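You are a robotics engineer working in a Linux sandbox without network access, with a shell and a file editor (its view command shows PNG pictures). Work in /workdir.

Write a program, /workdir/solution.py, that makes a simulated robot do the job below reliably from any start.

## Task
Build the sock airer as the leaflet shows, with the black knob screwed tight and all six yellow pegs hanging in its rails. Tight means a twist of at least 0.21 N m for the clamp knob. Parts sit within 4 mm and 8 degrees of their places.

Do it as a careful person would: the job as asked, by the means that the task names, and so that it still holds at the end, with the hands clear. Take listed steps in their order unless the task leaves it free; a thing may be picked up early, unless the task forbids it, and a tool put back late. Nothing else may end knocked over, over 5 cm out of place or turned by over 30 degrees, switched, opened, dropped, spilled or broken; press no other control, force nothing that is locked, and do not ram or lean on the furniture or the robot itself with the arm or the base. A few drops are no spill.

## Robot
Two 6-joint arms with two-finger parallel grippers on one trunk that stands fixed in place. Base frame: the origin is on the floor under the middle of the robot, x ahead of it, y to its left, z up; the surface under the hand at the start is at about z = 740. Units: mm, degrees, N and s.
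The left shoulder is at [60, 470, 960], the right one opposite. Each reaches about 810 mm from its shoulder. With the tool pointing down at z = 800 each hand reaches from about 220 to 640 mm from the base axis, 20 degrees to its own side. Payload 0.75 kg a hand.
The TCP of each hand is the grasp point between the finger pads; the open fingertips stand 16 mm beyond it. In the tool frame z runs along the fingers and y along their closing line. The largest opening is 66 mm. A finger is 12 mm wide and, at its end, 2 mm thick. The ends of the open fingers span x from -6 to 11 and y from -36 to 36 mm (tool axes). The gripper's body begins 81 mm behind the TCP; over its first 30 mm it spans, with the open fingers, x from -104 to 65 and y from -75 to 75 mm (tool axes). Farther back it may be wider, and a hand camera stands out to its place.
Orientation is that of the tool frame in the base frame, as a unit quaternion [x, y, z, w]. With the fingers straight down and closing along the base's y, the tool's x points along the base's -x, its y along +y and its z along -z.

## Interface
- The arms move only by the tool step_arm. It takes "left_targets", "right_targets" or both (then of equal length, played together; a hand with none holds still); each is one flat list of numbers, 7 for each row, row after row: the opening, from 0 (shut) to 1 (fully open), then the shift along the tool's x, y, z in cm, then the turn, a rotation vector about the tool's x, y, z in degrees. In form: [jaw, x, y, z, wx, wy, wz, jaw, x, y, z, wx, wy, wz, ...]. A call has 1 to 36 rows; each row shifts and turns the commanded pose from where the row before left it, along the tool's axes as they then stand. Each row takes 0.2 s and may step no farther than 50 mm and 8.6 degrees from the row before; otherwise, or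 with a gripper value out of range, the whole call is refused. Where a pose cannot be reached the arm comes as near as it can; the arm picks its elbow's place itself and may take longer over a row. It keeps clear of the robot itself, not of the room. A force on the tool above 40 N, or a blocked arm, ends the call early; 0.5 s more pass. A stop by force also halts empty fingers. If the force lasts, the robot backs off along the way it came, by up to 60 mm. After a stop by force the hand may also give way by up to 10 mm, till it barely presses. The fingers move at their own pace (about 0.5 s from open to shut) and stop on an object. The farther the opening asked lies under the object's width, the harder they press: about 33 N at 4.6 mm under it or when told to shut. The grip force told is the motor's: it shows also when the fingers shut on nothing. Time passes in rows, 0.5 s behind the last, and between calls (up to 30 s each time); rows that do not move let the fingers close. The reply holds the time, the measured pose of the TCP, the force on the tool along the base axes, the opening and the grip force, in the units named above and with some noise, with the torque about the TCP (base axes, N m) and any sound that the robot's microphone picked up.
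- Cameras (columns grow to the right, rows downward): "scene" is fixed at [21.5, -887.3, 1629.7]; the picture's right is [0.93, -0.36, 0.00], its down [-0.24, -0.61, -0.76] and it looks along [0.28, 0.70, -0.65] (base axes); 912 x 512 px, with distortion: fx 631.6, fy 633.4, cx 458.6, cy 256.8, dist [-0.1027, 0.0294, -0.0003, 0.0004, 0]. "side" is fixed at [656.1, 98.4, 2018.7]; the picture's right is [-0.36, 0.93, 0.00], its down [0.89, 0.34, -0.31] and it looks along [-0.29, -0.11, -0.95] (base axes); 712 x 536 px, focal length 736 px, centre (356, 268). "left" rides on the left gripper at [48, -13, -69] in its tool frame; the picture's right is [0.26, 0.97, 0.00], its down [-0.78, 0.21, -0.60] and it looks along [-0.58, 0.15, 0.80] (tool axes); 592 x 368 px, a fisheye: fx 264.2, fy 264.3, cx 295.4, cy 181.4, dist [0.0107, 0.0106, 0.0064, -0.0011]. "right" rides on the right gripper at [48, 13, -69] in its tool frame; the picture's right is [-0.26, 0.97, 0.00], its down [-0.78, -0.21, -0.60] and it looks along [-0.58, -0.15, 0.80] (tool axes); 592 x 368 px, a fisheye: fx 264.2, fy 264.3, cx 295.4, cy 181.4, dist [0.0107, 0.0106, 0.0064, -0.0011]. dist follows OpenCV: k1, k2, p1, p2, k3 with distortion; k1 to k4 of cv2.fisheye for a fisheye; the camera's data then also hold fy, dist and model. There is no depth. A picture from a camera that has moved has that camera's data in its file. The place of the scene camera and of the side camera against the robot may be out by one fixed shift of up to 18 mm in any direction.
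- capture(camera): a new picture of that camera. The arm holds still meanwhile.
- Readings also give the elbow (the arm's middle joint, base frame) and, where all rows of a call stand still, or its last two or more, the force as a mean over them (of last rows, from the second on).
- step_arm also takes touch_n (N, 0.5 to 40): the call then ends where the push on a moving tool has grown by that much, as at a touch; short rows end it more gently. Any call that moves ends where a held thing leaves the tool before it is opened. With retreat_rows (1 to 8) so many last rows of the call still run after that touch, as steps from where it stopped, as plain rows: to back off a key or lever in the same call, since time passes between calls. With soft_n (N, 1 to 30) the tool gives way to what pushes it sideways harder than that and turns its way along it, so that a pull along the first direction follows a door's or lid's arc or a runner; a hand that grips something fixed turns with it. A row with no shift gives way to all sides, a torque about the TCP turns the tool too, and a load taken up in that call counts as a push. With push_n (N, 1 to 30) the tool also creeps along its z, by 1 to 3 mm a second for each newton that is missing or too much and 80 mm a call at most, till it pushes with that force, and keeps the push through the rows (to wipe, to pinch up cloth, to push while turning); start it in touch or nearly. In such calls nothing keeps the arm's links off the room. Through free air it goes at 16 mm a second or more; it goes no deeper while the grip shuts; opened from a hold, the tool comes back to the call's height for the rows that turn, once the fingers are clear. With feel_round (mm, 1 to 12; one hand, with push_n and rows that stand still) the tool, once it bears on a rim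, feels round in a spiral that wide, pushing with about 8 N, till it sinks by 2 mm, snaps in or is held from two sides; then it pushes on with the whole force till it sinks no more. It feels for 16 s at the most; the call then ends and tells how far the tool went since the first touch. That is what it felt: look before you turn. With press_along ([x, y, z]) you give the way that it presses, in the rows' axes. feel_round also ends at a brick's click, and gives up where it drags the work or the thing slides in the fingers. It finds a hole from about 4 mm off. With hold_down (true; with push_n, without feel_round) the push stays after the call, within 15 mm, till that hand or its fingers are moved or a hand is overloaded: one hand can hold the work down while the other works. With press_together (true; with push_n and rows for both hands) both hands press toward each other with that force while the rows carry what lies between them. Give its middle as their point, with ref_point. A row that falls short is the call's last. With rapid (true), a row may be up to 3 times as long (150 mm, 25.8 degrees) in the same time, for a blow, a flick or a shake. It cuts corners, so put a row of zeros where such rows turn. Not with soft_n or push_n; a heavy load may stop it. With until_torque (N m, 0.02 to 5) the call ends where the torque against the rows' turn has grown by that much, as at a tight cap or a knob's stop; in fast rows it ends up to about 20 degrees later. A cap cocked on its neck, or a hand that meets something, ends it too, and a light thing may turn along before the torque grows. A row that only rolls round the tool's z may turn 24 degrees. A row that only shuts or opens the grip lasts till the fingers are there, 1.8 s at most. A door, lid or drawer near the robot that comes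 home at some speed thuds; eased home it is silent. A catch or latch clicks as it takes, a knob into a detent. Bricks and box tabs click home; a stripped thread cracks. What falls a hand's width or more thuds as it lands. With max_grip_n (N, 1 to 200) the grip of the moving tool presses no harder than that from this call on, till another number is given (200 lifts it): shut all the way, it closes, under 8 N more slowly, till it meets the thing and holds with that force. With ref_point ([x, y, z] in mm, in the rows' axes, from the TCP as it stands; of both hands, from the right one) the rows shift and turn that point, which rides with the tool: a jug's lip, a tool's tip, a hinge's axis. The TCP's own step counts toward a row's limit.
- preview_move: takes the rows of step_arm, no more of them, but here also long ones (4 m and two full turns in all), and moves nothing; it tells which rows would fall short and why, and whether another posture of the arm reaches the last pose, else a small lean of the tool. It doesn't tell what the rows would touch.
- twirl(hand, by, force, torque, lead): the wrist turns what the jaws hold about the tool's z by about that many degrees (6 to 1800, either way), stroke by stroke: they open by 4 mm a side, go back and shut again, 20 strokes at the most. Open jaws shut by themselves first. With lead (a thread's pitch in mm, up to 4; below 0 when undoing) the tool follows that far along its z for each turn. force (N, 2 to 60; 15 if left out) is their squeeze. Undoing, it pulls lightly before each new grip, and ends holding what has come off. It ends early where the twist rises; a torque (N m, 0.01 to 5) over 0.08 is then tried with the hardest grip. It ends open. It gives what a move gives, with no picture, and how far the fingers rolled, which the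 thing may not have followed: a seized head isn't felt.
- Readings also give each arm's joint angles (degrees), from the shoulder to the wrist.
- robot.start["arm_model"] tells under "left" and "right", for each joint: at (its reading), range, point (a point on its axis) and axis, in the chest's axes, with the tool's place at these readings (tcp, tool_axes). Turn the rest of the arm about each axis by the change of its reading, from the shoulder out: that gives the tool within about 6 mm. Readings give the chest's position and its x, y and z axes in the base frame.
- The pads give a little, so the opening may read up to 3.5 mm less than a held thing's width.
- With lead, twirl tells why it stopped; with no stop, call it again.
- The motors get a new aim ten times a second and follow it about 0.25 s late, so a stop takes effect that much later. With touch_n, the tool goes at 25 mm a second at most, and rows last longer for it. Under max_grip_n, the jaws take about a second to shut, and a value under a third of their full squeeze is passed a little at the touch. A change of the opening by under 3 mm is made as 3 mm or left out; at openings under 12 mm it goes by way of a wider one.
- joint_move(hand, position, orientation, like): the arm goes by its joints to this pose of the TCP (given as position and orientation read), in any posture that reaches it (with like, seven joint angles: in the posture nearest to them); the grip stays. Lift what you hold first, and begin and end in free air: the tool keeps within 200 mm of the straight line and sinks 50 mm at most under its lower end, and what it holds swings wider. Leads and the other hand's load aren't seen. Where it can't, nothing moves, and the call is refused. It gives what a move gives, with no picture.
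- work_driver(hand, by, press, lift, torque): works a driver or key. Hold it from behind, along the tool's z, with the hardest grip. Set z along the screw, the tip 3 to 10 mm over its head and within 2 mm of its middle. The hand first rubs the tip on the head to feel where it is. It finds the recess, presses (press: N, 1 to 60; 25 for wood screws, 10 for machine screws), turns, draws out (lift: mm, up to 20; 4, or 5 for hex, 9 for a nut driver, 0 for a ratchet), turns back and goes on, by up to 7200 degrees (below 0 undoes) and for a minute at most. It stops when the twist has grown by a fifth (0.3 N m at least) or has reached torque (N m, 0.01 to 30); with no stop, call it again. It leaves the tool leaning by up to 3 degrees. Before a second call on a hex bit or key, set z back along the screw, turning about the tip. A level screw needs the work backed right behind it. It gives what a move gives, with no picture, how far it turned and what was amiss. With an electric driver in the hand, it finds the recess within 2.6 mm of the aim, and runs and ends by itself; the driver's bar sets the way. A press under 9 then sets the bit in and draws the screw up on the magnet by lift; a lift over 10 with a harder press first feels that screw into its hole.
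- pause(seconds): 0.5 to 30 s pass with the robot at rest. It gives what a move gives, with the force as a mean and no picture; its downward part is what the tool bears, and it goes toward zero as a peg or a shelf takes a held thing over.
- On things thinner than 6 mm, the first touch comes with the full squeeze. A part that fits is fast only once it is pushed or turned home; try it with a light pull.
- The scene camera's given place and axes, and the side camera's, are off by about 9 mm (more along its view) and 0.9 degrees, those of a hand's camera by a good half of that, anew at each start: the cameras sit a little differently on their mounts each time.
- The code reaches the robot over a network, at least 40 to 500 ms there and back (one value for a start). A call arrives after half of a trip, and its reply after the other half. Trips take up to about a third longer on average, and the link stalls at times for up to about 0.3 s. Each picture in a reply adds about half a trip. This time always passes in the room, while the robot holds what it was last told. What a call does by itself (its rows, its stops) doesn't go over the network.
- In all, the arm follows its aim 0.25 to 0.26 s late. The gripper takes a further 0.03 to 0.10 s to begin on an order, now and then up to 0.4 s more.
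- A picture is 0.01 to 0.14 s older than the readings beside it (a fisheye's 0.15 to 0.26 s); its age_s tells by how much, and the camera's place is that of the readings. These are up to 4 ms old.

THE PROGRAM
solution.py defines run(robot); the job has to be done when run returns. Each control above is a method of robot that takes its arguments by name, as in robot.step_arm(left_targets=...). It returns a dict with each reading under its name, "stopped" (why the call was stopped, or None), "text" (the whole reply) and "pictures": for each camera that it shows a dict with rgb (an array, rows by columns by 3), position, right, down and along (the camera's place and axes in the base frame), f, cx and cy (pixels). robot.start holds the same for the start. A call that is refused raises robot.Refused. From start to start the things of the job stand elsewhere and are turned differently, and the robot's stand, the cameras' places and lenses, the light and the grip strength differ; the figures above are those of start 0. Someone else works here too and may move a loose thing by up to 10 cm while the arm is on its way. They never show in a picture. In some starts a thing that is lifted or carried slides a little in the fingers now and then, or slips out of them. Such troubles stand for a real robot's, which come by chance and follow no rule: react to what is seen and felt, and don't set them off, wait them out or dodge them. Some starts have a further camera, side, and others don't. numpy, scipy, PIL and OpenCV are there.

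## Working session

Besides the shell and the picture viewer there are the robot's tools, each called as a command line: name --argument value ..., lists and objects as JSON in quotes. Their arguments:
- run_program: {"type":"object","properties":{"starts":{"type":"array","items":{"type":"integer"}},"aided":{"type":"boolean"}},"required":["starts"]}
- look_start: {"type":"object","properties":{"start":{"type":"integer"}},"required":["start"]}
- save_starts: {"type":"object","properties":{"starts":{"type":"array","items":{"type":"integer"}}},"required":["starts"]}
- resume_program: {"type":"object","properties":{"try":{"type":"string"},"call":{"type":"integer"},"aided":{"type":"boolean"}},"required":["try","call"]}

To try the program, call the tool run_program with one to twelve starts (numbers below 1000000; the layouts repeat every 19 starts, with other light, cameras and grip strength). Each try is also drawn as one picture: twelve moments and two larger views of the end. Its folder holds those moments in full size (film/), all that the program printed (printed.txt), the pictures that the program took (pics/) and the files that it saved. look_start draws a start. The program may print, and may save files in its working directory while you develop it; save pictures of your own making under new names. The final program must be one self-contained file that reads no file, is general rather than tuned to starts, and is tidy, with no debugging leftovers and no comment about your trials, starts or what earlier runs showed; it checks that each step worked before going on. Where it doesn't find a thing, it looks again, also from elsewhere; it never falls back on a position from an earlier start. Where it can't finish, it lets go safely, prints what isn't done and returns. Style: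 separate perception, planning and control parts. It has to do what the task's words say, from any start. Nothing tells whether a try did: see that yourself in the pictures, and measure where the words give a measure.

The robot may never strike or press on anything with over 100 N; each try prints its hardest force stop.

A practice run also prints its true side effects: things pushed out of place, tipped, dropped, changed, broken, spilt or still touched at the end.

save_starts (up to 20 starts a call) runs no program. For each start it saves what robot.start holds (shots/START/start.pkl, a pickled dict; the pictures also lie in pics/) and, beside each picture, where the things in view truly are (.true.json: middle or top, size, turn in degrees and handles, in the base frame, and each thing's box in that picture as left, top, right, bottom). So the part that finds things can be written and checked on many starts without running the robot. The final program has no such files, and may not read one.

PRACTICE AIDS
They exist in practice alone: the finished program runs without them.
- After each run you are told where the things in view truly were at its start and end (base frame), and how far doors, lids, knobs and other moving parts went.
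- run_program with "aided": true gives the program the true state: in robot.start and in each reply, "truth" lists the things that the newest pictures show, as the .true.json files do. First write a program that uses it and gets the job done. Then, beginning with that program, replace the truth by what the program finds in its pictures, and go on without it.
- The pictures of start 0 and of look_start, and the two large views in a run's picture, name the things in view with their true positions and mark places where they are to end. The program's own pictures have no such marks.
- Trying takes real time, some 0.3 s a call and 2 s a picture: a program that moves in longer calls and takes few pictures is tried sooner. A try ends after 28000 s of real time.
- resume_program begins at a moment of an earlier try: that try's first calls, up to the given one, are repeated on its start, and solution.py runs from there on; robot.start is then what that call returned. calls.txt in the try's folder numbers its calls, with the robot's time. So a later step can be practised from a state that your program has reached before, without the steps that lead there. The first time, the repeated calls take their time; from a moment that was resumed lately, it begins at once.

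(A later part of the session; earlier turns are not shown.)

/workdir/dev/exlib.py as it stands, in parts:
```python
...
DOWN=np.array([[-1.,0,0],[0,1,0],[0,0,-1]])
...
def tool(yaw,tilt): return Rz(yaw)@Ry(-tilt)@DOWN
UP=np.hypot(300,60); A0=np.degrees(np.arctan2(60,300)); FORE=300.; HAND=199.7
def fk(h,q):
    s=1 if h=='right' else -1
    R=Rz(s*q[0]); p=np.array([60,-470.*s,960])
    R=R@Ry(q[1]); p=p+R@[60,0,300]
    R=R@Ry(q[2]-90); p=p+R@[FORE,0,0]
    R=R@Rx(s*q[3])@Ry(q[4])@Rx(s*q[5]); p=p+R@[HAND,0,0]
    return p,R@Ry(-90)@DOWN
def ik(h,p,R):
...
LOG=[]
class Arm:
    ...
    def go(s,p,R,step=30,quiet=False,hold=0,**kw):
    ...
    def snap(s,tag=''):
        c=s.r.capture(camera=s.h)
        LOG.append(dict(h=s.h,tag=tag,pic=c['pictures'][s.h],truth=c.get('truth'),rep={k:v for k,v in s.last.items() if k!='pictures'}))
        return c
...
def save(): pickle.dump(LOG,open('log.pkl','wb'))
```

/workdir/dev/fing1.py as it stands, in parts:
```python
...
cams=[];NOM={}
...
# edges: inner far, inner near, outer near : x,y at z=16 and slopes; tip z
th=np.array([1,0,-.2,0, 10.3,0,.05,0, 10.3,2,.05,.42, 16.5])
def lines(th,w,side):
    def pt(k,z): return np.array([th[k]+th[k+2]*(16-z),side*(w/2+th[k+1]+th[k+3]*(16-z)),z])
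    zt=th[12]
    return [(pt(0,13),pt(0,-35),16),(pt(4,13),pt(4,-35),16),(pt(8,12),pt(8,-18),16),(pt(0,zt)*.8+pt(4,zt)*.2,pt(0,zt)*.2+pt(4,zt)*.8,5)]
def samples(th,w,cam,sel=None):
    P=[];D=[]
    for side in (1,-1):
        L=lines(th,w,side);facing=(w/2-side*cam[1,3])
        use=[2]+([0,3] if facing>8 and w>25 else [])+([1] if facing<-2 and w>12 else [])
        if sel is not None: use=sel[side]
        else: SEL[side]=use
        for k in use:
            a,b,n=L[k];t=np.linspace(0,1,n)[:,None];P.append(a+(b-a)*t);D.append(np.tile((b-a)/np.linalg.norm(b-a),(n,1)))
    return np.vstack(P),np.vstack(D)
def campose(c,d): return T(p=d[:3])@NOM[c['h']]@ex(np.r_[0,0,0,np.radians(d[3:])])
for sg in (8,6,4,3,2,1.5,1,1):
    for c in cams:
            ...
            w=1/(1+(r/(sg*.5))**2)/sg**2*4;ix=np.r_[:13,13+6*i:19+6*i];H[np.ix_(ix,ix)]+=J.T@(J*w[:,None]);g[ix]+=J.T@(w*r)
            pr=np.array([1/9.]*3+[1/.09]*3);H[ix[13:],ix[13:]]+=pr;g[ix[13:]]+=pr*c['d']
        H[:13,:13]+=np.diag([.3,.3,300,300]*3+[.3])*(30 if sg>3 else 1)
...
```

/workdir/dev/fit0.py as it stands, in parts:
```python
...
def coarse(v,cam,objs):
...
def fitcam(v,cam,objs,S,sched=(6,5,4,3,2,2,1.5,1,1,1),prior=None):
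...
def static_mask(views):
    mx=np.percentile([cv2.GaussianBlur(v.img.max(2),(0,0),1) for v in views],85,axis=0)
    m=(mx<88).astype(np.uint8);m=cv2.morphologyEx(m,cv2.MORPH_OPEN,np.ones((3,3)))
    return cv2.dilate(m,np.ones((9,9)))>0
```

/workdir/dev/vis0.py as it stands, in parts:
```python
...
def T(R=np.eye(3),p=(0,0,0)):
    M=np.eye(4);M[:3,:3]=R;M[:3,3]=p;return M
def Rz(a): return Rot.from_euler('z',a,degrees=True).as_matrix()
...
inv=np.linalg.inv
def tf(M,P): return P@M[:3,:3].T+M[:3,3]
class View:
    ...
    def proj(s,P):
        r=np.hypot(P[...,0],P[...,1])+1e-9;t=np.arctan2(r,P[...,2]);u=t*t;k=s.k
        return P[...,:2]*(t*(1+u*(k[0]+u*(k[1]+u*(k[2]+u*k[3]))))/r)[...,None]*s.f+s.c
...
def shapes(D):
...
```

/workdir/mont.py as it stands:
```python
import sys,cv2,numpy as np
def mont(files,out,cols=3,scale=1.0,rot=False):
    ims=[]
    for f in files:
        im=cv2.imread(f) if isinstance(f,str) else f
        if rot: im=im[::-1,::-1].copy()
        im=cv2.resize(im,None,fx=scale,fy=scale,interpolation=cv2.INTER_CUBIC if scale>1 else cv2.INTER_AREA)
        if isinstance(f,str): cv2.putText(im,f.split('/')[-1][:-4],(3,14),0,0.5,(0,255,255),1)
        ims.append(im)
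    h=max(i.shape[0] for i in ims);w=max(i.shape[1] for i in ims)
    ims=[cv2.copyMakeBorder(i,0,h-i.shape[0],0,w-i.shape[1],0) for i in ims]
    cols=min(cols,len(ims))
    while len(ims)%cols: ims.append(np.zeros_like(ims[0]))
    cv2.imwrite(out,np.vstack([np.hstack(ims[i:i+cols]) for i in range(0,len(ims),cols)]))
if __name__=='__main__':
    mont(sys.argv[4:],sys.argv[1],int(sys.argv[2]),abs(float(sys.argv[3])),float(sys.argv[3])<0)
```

View /workdir/view/a.png

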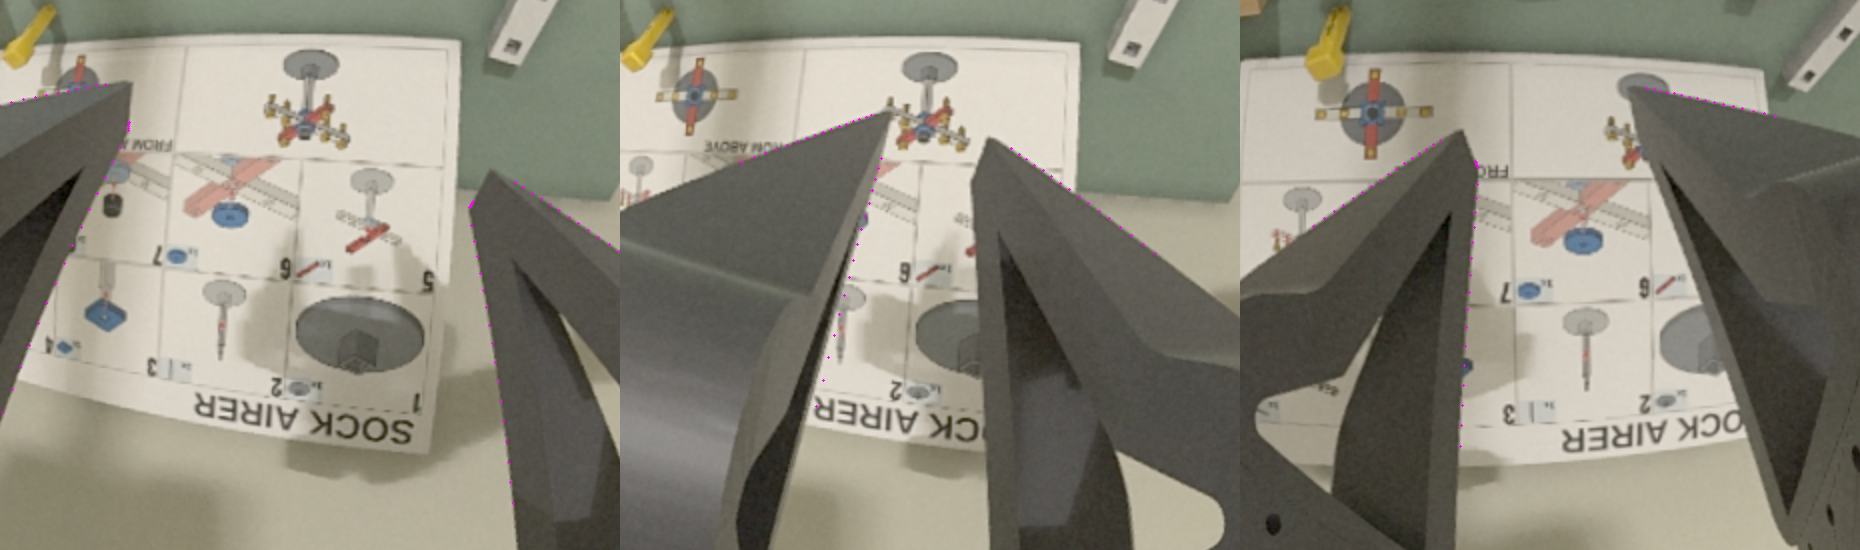

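```bash
cd /workdir; python3 - <<'EOF'
s=open('dev/fing1.py').read()
s=s.replace("(pt(0,zt)*.8+pt(4,zt)*.2,pt(0,zt)*.2+pt(4,zt)*.8,5)","(pt(0,zt)+[1.5,0,0],pt(0,zt)+[7.5,0,0],6)")
s=s.replace("+([1] if facing<-2 and w>12 else [])","")
s=s.replace("th=np.array([1,0,-.2,0, 10.3,0,.05,0, 10.3,2,.05,.42, 16.5])","th=np.array([-2,0,-.35,0.095, 10.3,0,.05,0, 8,1.7,.2,.43, 16.4])")
s=s.replace("(8,6,4,3,2,1.5,1,1)","(8,8,6,4,3,2,1.5,1,1,1,1)").replace("facing>8 and w>25","facing>12 and w>25")
s=s.replace("pr=np.array([1/9.]*3+[1/.09]*3);H[ix[13:],ix[13:]]+=pr;g[ix[13:]]+=pr*c['d']","a=NOM[c['h']][:3,2];pr=np.eye(6)/.09;pr[:3,:3]=inv(np.eye(3)*1.8**2+np.outer(a,a)*20);H[np.ix_(ix[13:],ix[13:])]+=pr;g[ix[13:]]+=pr@c['d']")
s=s[:s.index("ims=[]")]+'''
print((D[:,:3]@NOM['left'][:3,:3])[[c['h']=='left' for c in cams]].std(0))
from scipy.optimize import minimize
def hulls(p,w,side):
    def sec(z,y0,y1): return [[x,side*(w/2+y),z] for x in (-2-.35*(16-z),8+.2*(16-z)) for y in (y0,y1)]
    wedge=sec(16.4,0,1.7)+sec(-35,4.8,23.5)
    body=sum([sec(p[1]+p[2]*np.sin(a),.095*(16-p[1]-p[2]*np.sin(a))+p[3]*np.sin(a),p[0]+p[2]*np.cos(a)) for a in np.radians([90,60,30,0])],[])+sec(-60,7,p[4])
    return [np.array(wedge),np.array(body)]
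def mask(v,cam,p,w):
    m=np.zeros((368,592),np.uint8)
    for side in (1,-1):
        for P in hulls(p,w,side):
            C=tf(inv(cam),P);C[:,2]=np.maximum(C[:,2],2);hl=cv2.convexHull((C[:,:2]/C[:,2:]).astype(np.float32),returnPoints=False)[:,0]
            U=C[hl]/np.linalg.norm(C[hl],axis=1)[:,None];t=np.linspace(0,1,8,endpoint=False)[:,None]
            B=(U[:,None]*(1-t)+np.roll(U,-1,0)[:,None]*t).reshape(-1,3)
            cv2.fillPoly(m,[np.round(v.proj(B)*8).astype(np.int32)],1,8,3)
    return m
data=[(v,campose(c,c['d']),w,cv2.GaussianBlur(v.img.max(2),(0,0),1)<62) for c in cams[-4:] for v,w in c['views']]
yy,xx=np.mgrid[:368,:592];ins=np.hypot(xx-295,yy-181)<280
def cost(p): return sum((((mask(v,cam,p,w)>0)!=d)&ins).sum() for v,cam,w,d in data)
p0=np.array([25,-42,14,0,35.]);p=minimize(cost,p0,method='Nelder-Mead',options=dict(initial_simplex=np.vstack([p0,p0+np.eye(5)*4]),maxfev=250)).x;print(p)
ims=[]
for k in (0,3,7,9,13,15):
    v,cam,w,d=data[k];im=(255*(v.rgb[...,::-1]/255.)**.55).astype(np.uint8);cs,_=cv2.findContours(mask(v,cam,p,w),cv2.RETR_LIST,cv2.CHAIN_APPROX_NONE);cv2.drawContours(im,cs,-1,(255,0,255),1);ims.append(im)
mont(ims,'view/a.png',3,1)
'''
open('dev/fing2.py','w').write(s)
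EOF
time python3 dev/fing2.py | tail -13
```

```text
1.5 0.10851146120779931 [-2.461 -0.091 -0.342  0.09  10.3    0.     0.05   0.     8.221  1.485  0.205  0.423 17.223]
1 0.08884309544179028 [-2.486 -0.057 -0.346  0.093 10.3    0.     0.05   0.     8.153  1.816  0.206  0.417 17.26 ]
1 0.08552195529403037 [-2.472 -0.057 -0.348  0.094 10.3    0.     0.05   0.     8.116  1.961  0.206  0.419 17.247]
1 0.08489725419396683 [-2.468 -0.059 -0.35   0.095 10.3    0.     0.05   0.     8.097  2.037  0.203  0.428 17.243]
1 0.0830011567834483 [-2.503 -0.052 -0.352  0.095 10.3    0.     0.05   0.     8.044  2.185  0.201  0.433 17.275]
10 left [-1.718 -0.408  5.604  0.422  0.737 -0.051] 0.10557556560554962
10 right [ 0.591 -1.017 -6.298  0.589  0.298  0.533] 0.08336525230712613
2 left [-7.144  1.564  4.493 -0.2    0.462 -0.033] 0.13015077583983692
2 right [ 0.537  1.285  3.895 -0.148  0.14  -0.282] 0.09407422014163415
[0.76 1.   1.   0.86 1.   0.99 1.   0.99 0.99 0.97 0.99 1.   0.67 0.99 0.97 1.   1.   0.95 0.72 0.99 0.97 0.99 0.83 0.88 0.99 1.   1.   0.91 0.86 0.99 0.99 1.   0.82 0.99 0.9  0.89 0.88 0.88]
[-0.152  0.489  0.207 -0.021  0.084  0.005] [3.076 2.067 4.415 0.295 0.33  0.282] [2.4 4.4 7.4 6.3 1.9 8.2 1.4 5.2 9.1 4.2 6.9 4.  6.6 6.  3.  7.3 7.7 8.5 5.7 8.  6.  5.4 2.1 4.9 2.  6.7 5.3 4.6 3.5 9.9 1.8 3.7 2.1 5.3 5.9 6.4 8.6 4.1]
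[1.414 2.395 4.123]
[ 37.702 -35.434  -1.016   2.224  24.357]
real	0m7.599s
user	0m7.590s
sys	0m0.208s
```

View /workdir/view/a.png

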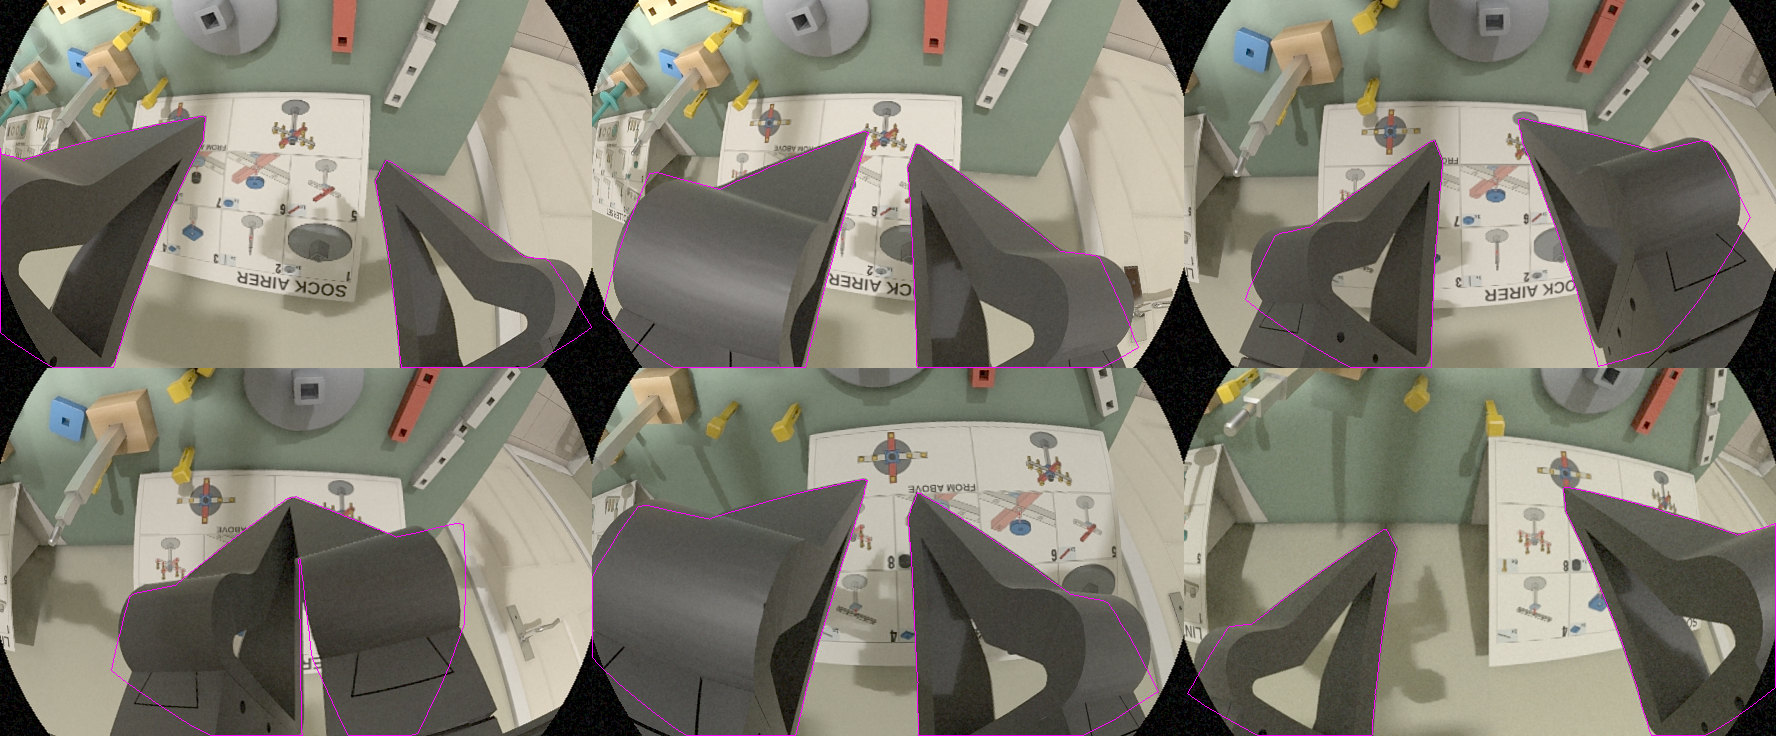

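```bash
cd /workdir
cat > dev/ex4.py <<'EOF'
def run(robot):
    L=Arm(robot,'left');Rr=Arm(robot,'right')
    Rr.go([250,-420,1050],DOWN)
    L.go([400,110,900],tool(-45,0))
    L.go([420,130,840],tool(-45,0))
    q0=ik('left',L.p,L.R);q=q0.copy()
    for j,st in ((0,.03),(2,.05),(4,.06),(3,.06),(1,.05)):
        q[j]+=1.5 if j!=1 else 3;L.go(*fk('left',q),quiet=True,hold=5)
        for k in range(14):
            q[j]+=st*(k>1);L.go(*fk('left',q),quiet=True,hold=1);L.snap('fine%d'%j);LOG[-1].update(q=q.copy())
    save()
EOF
sed -i 's/UP=np.hypot(300,60); A0=np.degrees(np.arctan2(60,300))/UP=np.hypot(300,59.55); A0=np.degrees(np.arctan2(59.55,300))/; s/R@\[60,0,300\]/R@[59.55,0,300]/' dev/exlib.py
cat dev/exlib.py dev/ex4.py > solution.py
```

```text
(no output)
```

run_program --starts '[10]'

```text
start 10: the program ran to its end; ended at 95 s after 148 calls; force stops 0; side effects: none; picture: runs/005_start10/film.png
truly, at the start (base frame, mm): airer base middle [508.0, -53.0, 765.0], turned -171.0 degrees; airer post middle [555.0, -277.0, 847.0], turned -88.0 degrees; square hub middle [542.0, -373.0, 746.0], turned -123.0 degrees; white rail middle [534.0, 197.0, 749.0], turned 166.0 degrees; red rail middle [474.0, 96.0, 749.0], turned -3.0 degrees; sock peg middle [506.0, -184.0, 773.0], turned 21.0 degrees; sock peg middle [482.0, -184.0, 748.0], turned 149.0 degrees; sock peg middle [360.0, -386.0, 773.0], turned 10.0 degrees; sock peg middle [409.0, -363.0, 773.0], turned 26.0 degrees; sock peg middle [616.0, -199.0, 773.0], turned 110.0 degrees; sock peg middle [623.0, -335.0, 773.0], turned 51.0 degrees; round clamp disc middle [353.0, -19.0, 745.0], turned -178.0 degrees; clamp knob middle [375.0, -113.0, 751.0], turned 148.0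 degrees; peg block middle [405.0, -245.0, 758.0], turned -90.0 degrees; roller cover middle [460.0, -465.0, 793.0], turned 90.0 degrees; post block middle [555.0, -277.0, 760.0], turned -88.0 degrees
truly, at the end (base frame, mm): airer base middle [508.0, -53.0, 765.0], turned -171.0 degrees; airer post middle [555.0, -277.0, 847.0], turned -88.0 degrees; square hub middle [542.0, -373.0, 746.0], turned -123.0 degrees; white rail middle [534.0, 197.0, 749.0], turned 166.0 degrees; red rail middle [474.0, 96.0, 749.0], turned -3.0 degrees; sock peg middle [506.0, -184.0, 773.0], turned 21.0 degrees; sock peg middle [482.0, -184.0, 748.0], turned 149.0 degrees; sock peg middle [360.0, -386.0, 773.0], turned 10.0 degrees; sock peg middle [409.0, -363.0, 773.0], turned 26.0 degrees; sock peg middle [616.0, -199.0, 773.0], turned 110.0 degrees; sock peg middle [623.0, -335.0, 773.0], turned 51.0 degrees; round clamp disc middle [353.0, -19.0, 745.0], turned -178.0 degrees; clamp knob middle [375.0, -113.0, 751.0], turned 148.0 degrees; roller cover middle [460.0, -465.0, 793.0], turned 90.0 degrees; spool middle [430.0, -560.0, 781.0], turned 90.0 degrees; peg block middle [405.0, -245.0, 758.0], turned -90.0 degrees
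right cmd [ 250. -420. 1050.] err [2.6 2.5 0.7] [ 0.2 -0.1 -0.1] F [5.6, 3.1, 2.6] t 2.0 None []
left cmd [400. 110. 900.] err [-0.1 -2.9  9.4] [-0.8 -0.7  0.3] F [0.6, -1.1, 2.9] t 3.8 None []
left cmd [420. 130. 840.] err [ 1.8 -2.9  9.4] [-0.9 -0.5 -0. ] F [1.5, -1.0, 4.5] t 5.0 None []
```

```bash
cd /workdir; cat > /tmp/a.py <<'EOF'
import pickle,sys,glob
sys.path[:0]=['dev','.']
from kin0 import *
from fit0 import *
Lg=pickle.load(open(glob.glob('runs/005*/log.pkl')[0],'rb'));E=[e for e in Lg if 'pic' in e]
S=shapes(C['D']);objs=C[10]['objs']
L0=pickle.load(open('runs/004_start10/log.pkl','rb'));m=static_mask([View(e['pic']) for e in L0 if e.get('tag')=='cal' and e['h']=='left']);del L0
M=np.eye(4);M[:3,:3]=Rot.from_matrix([[0.2555, -0.775, -0.5779], [0.9668, 0.2047, 0.1529], [-0.0002, -0.5978, 0.8016]]).as_matrix();M[:3,3]=[48,-13,-69]
last=None
for e in E:
    v=View(e['pic']);v.mask=m
    if e['tag']!=last: cam=fitcam(v,coarse(v,v.pose,objs),objs,S)[0]
    cam=fitcam(v,cam,objs,S,(2,1,1,1))[0];tip=(cam@inv(M)@T(p=[0,0,60]))[:3,3]
    p,R=fk('left',e['q']);c=p+60*R[:,2]
    if e['tag']!=last: t0=tip;c0=c;print(e['tag'])
    last=e['tag'];A=Rz(45);j=int(last[-1])
    print('%.2f'%e['q'][j],np.array(e['rep']['left_joint angles'])[[0,1,3,4,5,6]],'cmd',A@(c-c0),'true',A@(tip-t0))
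EOF
python3 /tmp/a.py
```

```text
fine0
44.86 [44.9 35.2 79.2  0.1 64.8 -1.7] cmd [0. 0. 0.] true [0. 0. 0.]
44.86 [44.9 35.2 79.2  0.1 64.8 -1.7] cmd [0. 0. 0.] true [-0.12 -0.04 -0.26]
44.89 [45.  35.2 79.3  0.1 64.8 -1.7] cmd [ 0.   -0.26  0.  ] true [-0.35 -0.56 -0.54]
44.92 [45.  35.3 79.3  0.1 64.8 -1.7] cmd [ 0.   -0.52  0.  ] true [-0.51 -0.62 -0.77]
44.95 [45.  35.3 79.3  0.1 64.8 -1.7] cmd [ 0.   -0.78  0.  ] true [-0.6  -0.66 -1.  ]
44.98 [45.  35.3 79.3  0.1 64.8 -1.7] cmd [ 0.   -1.04  0.  ] true [-0.72 -0.71 -1.23]
45.01 [45.  35.3 79.3  0.1 64.8 -1.6] cmd [ 0.  -1.3  0. ] true [-0.74 -0.93 -1.35]
45.04 [45.1 35.3 79.3  0.  64.8 -1.5] cmd [ 0.   -1.56  0.  ] true [-0.81 -1.96 -1.47]
45.07 [45.1 35.3 79.3  0.  64.8 -1.5] cmd [ 0.   -1.81  0.  ] true [-0.86 -2.08 -1.58]
45.10 [45.2 35.4 79.3  0.  64.8 -1.5] cmd [ 0.   -2.07  0.  ] true [-0.87 -2.16 -1.72]
45.13 [45.2 35.4 79.3  0.  64.8 -1.5] cmd [ 0.   -2.33  0.  ] true [-0.89 -2.25 -1.89]
45.16 [45.2 35.4 79.3  0.  64.8 -1.5] cmd [-0.   -2.59  0.  ] true [-0.91 -2.34 -2.03]
45.19 [45.2 35.4 79.3  0.  64.8 -1.5] cmd [-0.   -2.85  0.  ] true [-0.92 -2.4  -2.19]
45.22 [45.3 35.4 79.3  0.  64.8 -1.4] cmd [-0.   -3.11  0.  ] true [-1.   -3.28 -2.35]
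fine2
80.98 [45.3 35.4 80.5  0.  64.8 -1.7] cmd [0. 0. 0.] true [0. 0. 0.]
80.98 [45.3 35.4 80.6  0.  64.8 -1.7] cmd [0. 0. 0.] true [-0.36 -0.01 -0.35]
81.03 [45.3 35.5 80.6  0.  64.8 -1.7] cmd [-0.34  0.   -0.23] true [-0.65 -0.08 -0.67]
81.08 [45.3 35.5 80.6  0.  64.8 -1.7] cmd [-0.69  0.   -0.45] true [-0.87 -0.09 -0.92]
81.13 [45.3 35.5 80.6  0.  64.8 -1.7] cmd [-1.04  0.   -0.68] true [-1.08 -0.12 -1.21]
81.18 [45.3 35.5 80.8  0.  64.7 -1.8] cmd [-1.38  0.01 -0.91] true [-1.41 -0.07 -1.82]
81.23 [45.3 35.5 80.8  0.  64.7 -1.8] cmd [-1.73  0.01 -1.13] true [-1.84 -0.09 -2.24]
81.28 [45.3 35.5 81.   0.  64.6 -1.8] cmd [-2.07  0.01 -1.36] true [-2.37 -0.16 -2.98]
81.33 [45.3 35.5 81.   0.  64.6 -1.8] cmd [-2.42  0.01 -1.59] true [-2.7 -0.2 -3.3]
81.38 [45.3 35.6 81.   0.2 64.9 -1.9] cmd [-2.76  0.01 -1.81] true [-4.24 -0.94 -3.51]
81.43 [45.3 35.6 81.   0.2 64.9 -1.9] cmd [-3.11  0.01 -2.04] true [-4.34 -0.86 -3.64]
81.48 [45.3 35.6 81.1  0.2 64.9 -1.9] cmd [-3.46  0.01 -2.26] true [-4.71 -0.82 -3.94]
81.53 [45.3 35.6 81.1  0.2 64.9 -1.9] cmd [-3.8   0.01 -2.49] true [-4.97 -0.83 -4.19]
81.58 [45.3 35.6 81.1  0.2 64.9 -1.9] cmd [-4.15  0.02 -2.71] true [-5.16 -0.84 -4.45]
fine4
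66.14 [45.3 35.6 81.3  0.2 66.1 -1.9] cmd [0. 0. 0.] true [0. 0. 0.]
66.14 [45.3 35.6 81.3  0.2 66.1 -1.9] cmd [0. 0. 0.] true [-0.21 -0.01 -0.19]
66.20 [45.3 35.6 81.3  0.2 66.1 -1.9] cmd [-0.27  0.    0.02] true [-0.38 -0.01 -0.37]
66.26 [45.3 35.6 81.3  0.2 66.1 -1.9] cmd [-0.54  0.    0.03] true [-0.66 -0.06 -0.51]
66.32 [45.3 35.7 81.4  0.2 66.1 -1.9] cmd [-0.81  0.    0.05] true [-0.97 -0.12 -0.74]
66.38 [45.3 35.7 81.4  0.2 66.4 -1.9] cmd [-1.09  0.    0.07] true [-2.21 -0.15 -0.91]
66.44 [45.3 35.7 81.4  0.2 66.4 -1.9] cmd [-1.36  0.01  0.09] true [-2.39 -0.27 -0.95]
66.50 [45.3 35.7 81.4  0.2 66.4 -1.9] cmd [-1.63  0.01  0.11] true [-2.5  -0.36 -1.03]
66.56 [45.3 35.7 81.4  0.2 66.4 -1.9] cmd [-1.9   0.01  0.13] true [-2.75 -0.4  -1.24]
66.62 [45.3 35.7 81.4  0.2 66.7 -1.9] cmd [-2.17  0.01  0.15] true [-4.43 -0.4  -1.36]
66.68 [45.3 35.7 81.4  0.2 66.7 -1.9] cmd [-2.44  0.01  0.17] true [-4.47 -0.41 -1.41]
66.74 [45.3 35.7 81.4  0.2 66.8 -1.9] cmd [-2.71  0.01  0.18] true [-4.48 -0.43 -1.47]
66.80 [45.3 35.7 81.4  0.2 66.8 -1.9] cmd [-2.98  0.01  0.21] true [-4.52 -0.45 -1.52]
66.86 [45.3 35.7 81.5  0.2 66.8 -1.9] cmd [-3.26  0.01  0.23] true [-4.68 -0.45 -1.65]
fine3
1.50 [45.3 35.7 81.4  1.5 67.  -1.9] cmd [0. 0. 0.] true [0. 0. 0.]
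1.50 [45.3 35.7 81.4  1.5 67.  -1.9] cmd [0. 0. 0.] true [0.03 0.01 0.02]
1.56 [45.3 35.7 81.4  1.5 67.  -1.9] cmd [ 0.   -0.25  0.01] true [0.04 0.01 0.01]
1.62 [45.3 35.7 81.4  1.5 67.  -1.9] cmd [ 0.   -0.5   0.01] true [-0.03 -0.02 -0.04]
1.68 [45.3 35.8 81.4  1.7 67.  -1.7] cmd [ 0.01 -0.75  0.02] true [-0.12 -0.74 -0.12]
1.74 [45.3 35.8 81.4  1.7 67.  -1.7] cmd [ 0.01 -1.    0.03] true [-0.17 -0.78 -0.12]
1.80 [45.3 35.8 81.4  1.7 67.  -1.7] cmd [ 0.01 -1.25  0.03] true [-0.15 -0.81 -0.1 ]
1.86 [45.3 35.8 81.4  1.7 67.1 -1.7] cmd [ 0.01 -1.5   0.04] true [-0.03 -0.86 -0.02]
1.92 [45.3 35.8 81.4  1.7 67.1 -1.7] cmd [ 0.02 -1.75  0.05] true [ 0.03 -0.91 -0.04]
1.98 [45.3 35.8 81.3  1.8 67.1 -1.7] cmd [ 0.02 -2.    0.05] true [ 0.02 -1.02 -0.04]
2.04 [45.3 35.8 81.3  1.8 67.1 -1.7] cmd [ 0.02 -2.25  0.06] true [ 0.01 -1.09 -0.06]
2.10 [45.3 35.8 81.3  1.8 67.1 -1.7] cmd [ 0.03 -2.5   0.07] true [ 0.01 -1.2  -0.09]
2.16 [45.3 35.8 81.3  2.2 66.9 -1.8] cmd [ 0.03 -2.75  0.08] true [ 0.87 -2.82 -0.05]
2.22 [45.3 35.8 81.3  2.2 66.9 -1.8] cmd [ 0.03 -3.    0.09] true [ 0.8  -2.79 -0.07]
fine1
38.88 [45.3 38.2 81.3  2.3 67.  -1.9] cmd [0. 0. 0.] true [0. 0. 0.]
38.88 [45.3 38.3 81.3  2.3 67.  -1.9] cmd [0. 0. 0.] true [-0.13  0.04 -0.19]
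38.93 [45.3 38.3 81.3  2.3 67.  -1.9] cmd [-0.19  0.   -0.4 ] true [-0.27  0.01 -0.34]
38.98 [45.3 38.3 81.4  2.3 67.  -1.9] cmd [-0.37  0.   -0.8 ] true [-0.35  0.06 -0.55]
39.03 [45.3 38.3 81.4  2.3 67.  -1.9] cmd [-0.56  0.   -1.2 ] true [-0.46  0.03 -0.72]
39.08 [45.3 38.4 81.4  2.3 67.  -1.9] cmd [-0.75  0.   -1.61] true [-0.75  0.04 -1.55]
39.13 [45.3 38.5 81.3  2.3 67.  -1.9] cmd [-0.94  0.   -2.01] true [-0.74 -0.01 -1.64]
39.18 [45.3 38.5 81.3  2.3 67.  -1.9] cmd [-1.12  0.   -2.41] true [-0.81 -0.07 -1.91]
39.23 [45.3 38.5 81.3  2.3 67.  -1.9] cmd [-1.31  0.01 -2.81] true [-0.8  -0.08 -2.11]
39.28 [45.3 38.5 81.3  2.3 67.  -1.9] cmd [-1.5   0.01 -3.21] true [-0.82 -0.12 -2.27]
39.33 [45.3 38.6 81.3  2.4 67.  -1.9] cmd [-1.69  0.01 -3.61] true [-1.08 -0.66 -2.76]
39.38 [45.3 38.6 81.3  2.4 67.  -1.9] cmd [-1.88  0.01 -4.01] true [-1.2  -0.7  -2.98]
39.43 [45.3 38.6 81.3  2.4 67.  -1.9] cmd [-2.07  0.01 -4.41] true [-1.28 -0.65 -3.18]
39.48 [45.3 38.7 81.3  2.4 67.  -1.9] cmd [-2.26  0.01 -4.81] true [-1.39 -0.64 -3.38]
```

```bash
cd /workdir && ls -la . dev runs && cat dev/exlib.py
```

```text
.:
total 44
drwxr-xr-x  8 agent agent 4096 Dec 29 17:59 .
drwxr-xr-x 22 root  root  4096 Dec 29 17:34 ..
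drwxr-xr-x  2 agent agent 4096 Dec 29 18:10 dev
-rw-r--r--  1 agent agent  870 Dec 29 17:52 mont.py
drwxr-xr-x  2 agent agent 4096 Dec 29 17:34 pics
drwxr-xr-x  7 agent agent 4096 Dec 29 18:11 runs
drwxr-xr-x 21 agent agent 4096 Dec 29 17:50 shots
-rw-r--r--  1 agent agent 3600 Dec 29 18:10 solution.py
drwxr-xr-x  3 agent agent 4096 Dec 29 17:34 start0
drwxr-xr-x  2 agent agent 4096 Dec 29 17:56 view

dev:
total 1048
drwxr-xr-x 2 agent agent    4096 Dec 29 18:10 .
drwxr-xr-x 8 agent agent    4096 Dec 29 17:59 ..
-rw-r--r-- 1 agent agent    3148 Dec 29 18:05 bundle0.py
-rw-r--r-- 1 agent agent 1003559 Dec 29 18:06 cal2.pkl
-rw-r--r-- 1 agent agent    1770 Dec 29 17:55 ex2.py
-rw-r--r-- 1 agent agent    2129 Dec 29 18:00 ex3.py
-rw-r--r-- 1 agent agent     484 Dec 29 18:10 ex4.py
-rw-r--r-- 1 agent agent    3116 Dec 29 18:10 exlib.py
-rw-r--r-- 1 agent agent    1302 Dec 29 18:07 fing0.py
-rw-r--r-- 1 agent agent    4011 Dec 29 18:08 fing1.py
-rw-r--r-- 1 agent agent    5327 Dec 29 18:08 fing2.py
-rw-r--r-- 1 agent agent    3335 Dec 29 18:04 fit0.py
-rw-r--r-- 1 agent agent    2108 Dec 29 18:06 kin0.py
-rw-r--r-- 1 agent agent    8436 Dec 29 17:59 vis0.py

runs:
total 28
drwxr-xr-x 7 agent agent 4096 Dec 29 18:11 .
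drwxr-xr-x 8 agent agent 4096 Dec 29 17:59 ..
drwxr-xr-x 4 agent agent 4096 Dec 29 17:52 002_start0
drwxr-xr-x 4 agent agent 4096 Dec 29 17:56 003_start9
drwxr-xr-x 4 agent agent 4096 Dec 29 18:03 004_start10
drwxr-xr-x 4 agent agent 4096 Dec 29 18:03 004_start2
drwxr-xr-x 4 agent agent 4096 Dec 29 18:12 005_start10
import numpy as np, pickle, time
from scipy.spatial.transform import Rotation as Rot
DOWN=np.array([[-1.,0,0],[0,1,0],[0,0,-1]])
def Rz(a): return Rot.from_euler('z',a,degrees=True).as_matrix()
def Ry(a): return Rot.from_euler('y',a,degrees=True).as_matrix()
def Rx(a): return Rot.from_euler('x',a,degrees=True).as_matrix()
def tool(yaw,tilt): return Rz(yaw)@Ry(-tilt)@DOWN
UP=np.hypot(300,59.55); A0=np.degrees(np.arctan2(59.55,300)); FORE=300.; HAND=199.7
def fk(h,q):
    s=1 if h=='right' else -1
    R=Rz(s*q[0]); p=np.array([60,-470.*s,960])
    R=R@Ry(q[1]); p=p+R@[59.55,0,300]
    R=R@Ry(q[2]-90); p=p+R@[FORE,0,0]
    R=R@Rx(s*q[3])@Ry(q[4])@Rx(s*q[5]); p=p+R@[HAND,0,0]
    return p,R@Ry(-90)@DOWN
def ik(h,p,R):
    s=1 if h=='right' else -1
    w=np.array(p)-R[:,2]*HAND-[60,-470.*s,960]
    az=np.degrees(np.arctan2(w[1],w[0])); r=np.hypot(w[0],w[1]); d=np.linalg.norm(w)
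    if d>UP+FORE-2: return None
    a=np.degrees(np.arccos((UP**2+d*d-FORE**2)/(2*UP*d))); b=np.degrees(np.arccos((UP**2+FORE**2-d*d)/(2*UP*FORE)))
    q2=np.degrees(np.arctan2(r,w[2]))-a-A0; q3=180-b+A0
    M=(Rz(az)@Ry(q2+q3-90)).T@R@DOWN.T@Ry(90)
    e=Rot.from_matrix(M).as_euler('XYX',degrees=True)
    return np.array([s*az,q2,q3,s*e[0],e[1],s*e[2]])
LOG=[]
class Arm:
    def __init__(s,robot,h):
        s.r=robot;s.h=h;s.last=robot.start
        s.p,s.R=s.meas(); s.jaw=1.
    def meas(s):
        return np.array(s.last[s.h+'_position'],float),Rot.from_quat(s.last[s.h+'_orientation']).as_matrix()
    def go(s,p,R,step=30,quiet=False,hold=0,**kw):
        p=np.array(p,float)
        q=ik(s.h,p,R)
        if q is None: print('unreachable',p); return False
        rv=Rot.from_matrix(s.R.T@R).as_rotvec(degrees=True)
        n=int(max(1,np.ceil(np.linalg.norm(p-s.p)/step),np.ceil(np.linalg.norm(rv)/8)))
        rows=[];Rc=s.R.copy();d=(p-s.p)/n
        for i in range(n):
            rows+= [s.jaw,*(Rc.T@d/10),*(rv/n)]
            Rc=Rc@Rot.from_rotvec(rv/n,degrees=True).as_matrix()
        rows+=[s.jaw,0,0,0,0,0,0]*hold
        s.last=s.r.step_arm(**{s.h+'_targets':[float(x) for x in rows]},**kw)
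        s.p,s.R=p,R
        mp,mR=s.meas()
        LOG.append(dict(h=s.h,p=p,R=R,rep={k:v for k,v in s.last.items() if k!='pictures'}))
        extra=[l for l in s.last['text'].split('\n') if not l.startswith(('time','left','right','chest'))]
        if not quiet or s.last['stopped'] or extra: print(s.h,'cmd',p.round(1),'err',(mp-p).round(1),Rot.from_matrix(mR@R.T).as_rotvec(degrees=True).round(1),'F',s.last[s.h+'_ft_force'],'t',s.last['time'],s.last['stopped'],extra)
        return True
    def snap(s,tag=''):
        c=s.r.capture(camera=s.h)
        LOG.append(dict(h=s.h,tag=tag,pic=c['pictures'][s.h],truth=c.get('truth'),rep={k:v for k,v in s.last.items() if k!='pictures'}))
        return c
    def look(s,target,dist,yaw,tilt,tag='',via=None):
        R=tool(yaw,tilt); sg=1 if s.h=='right' else -1
        u=np.array([-48,-13*sg,69.]);u/=np.linalg.norm(u)
        p=np.array(target)-R@u*(dist-85)
        if s.go(p,R,quiet=True,hold=1): s.snap(tag)
def save(): pickle.dump(LOG,open('log.pkl','wb'))
```

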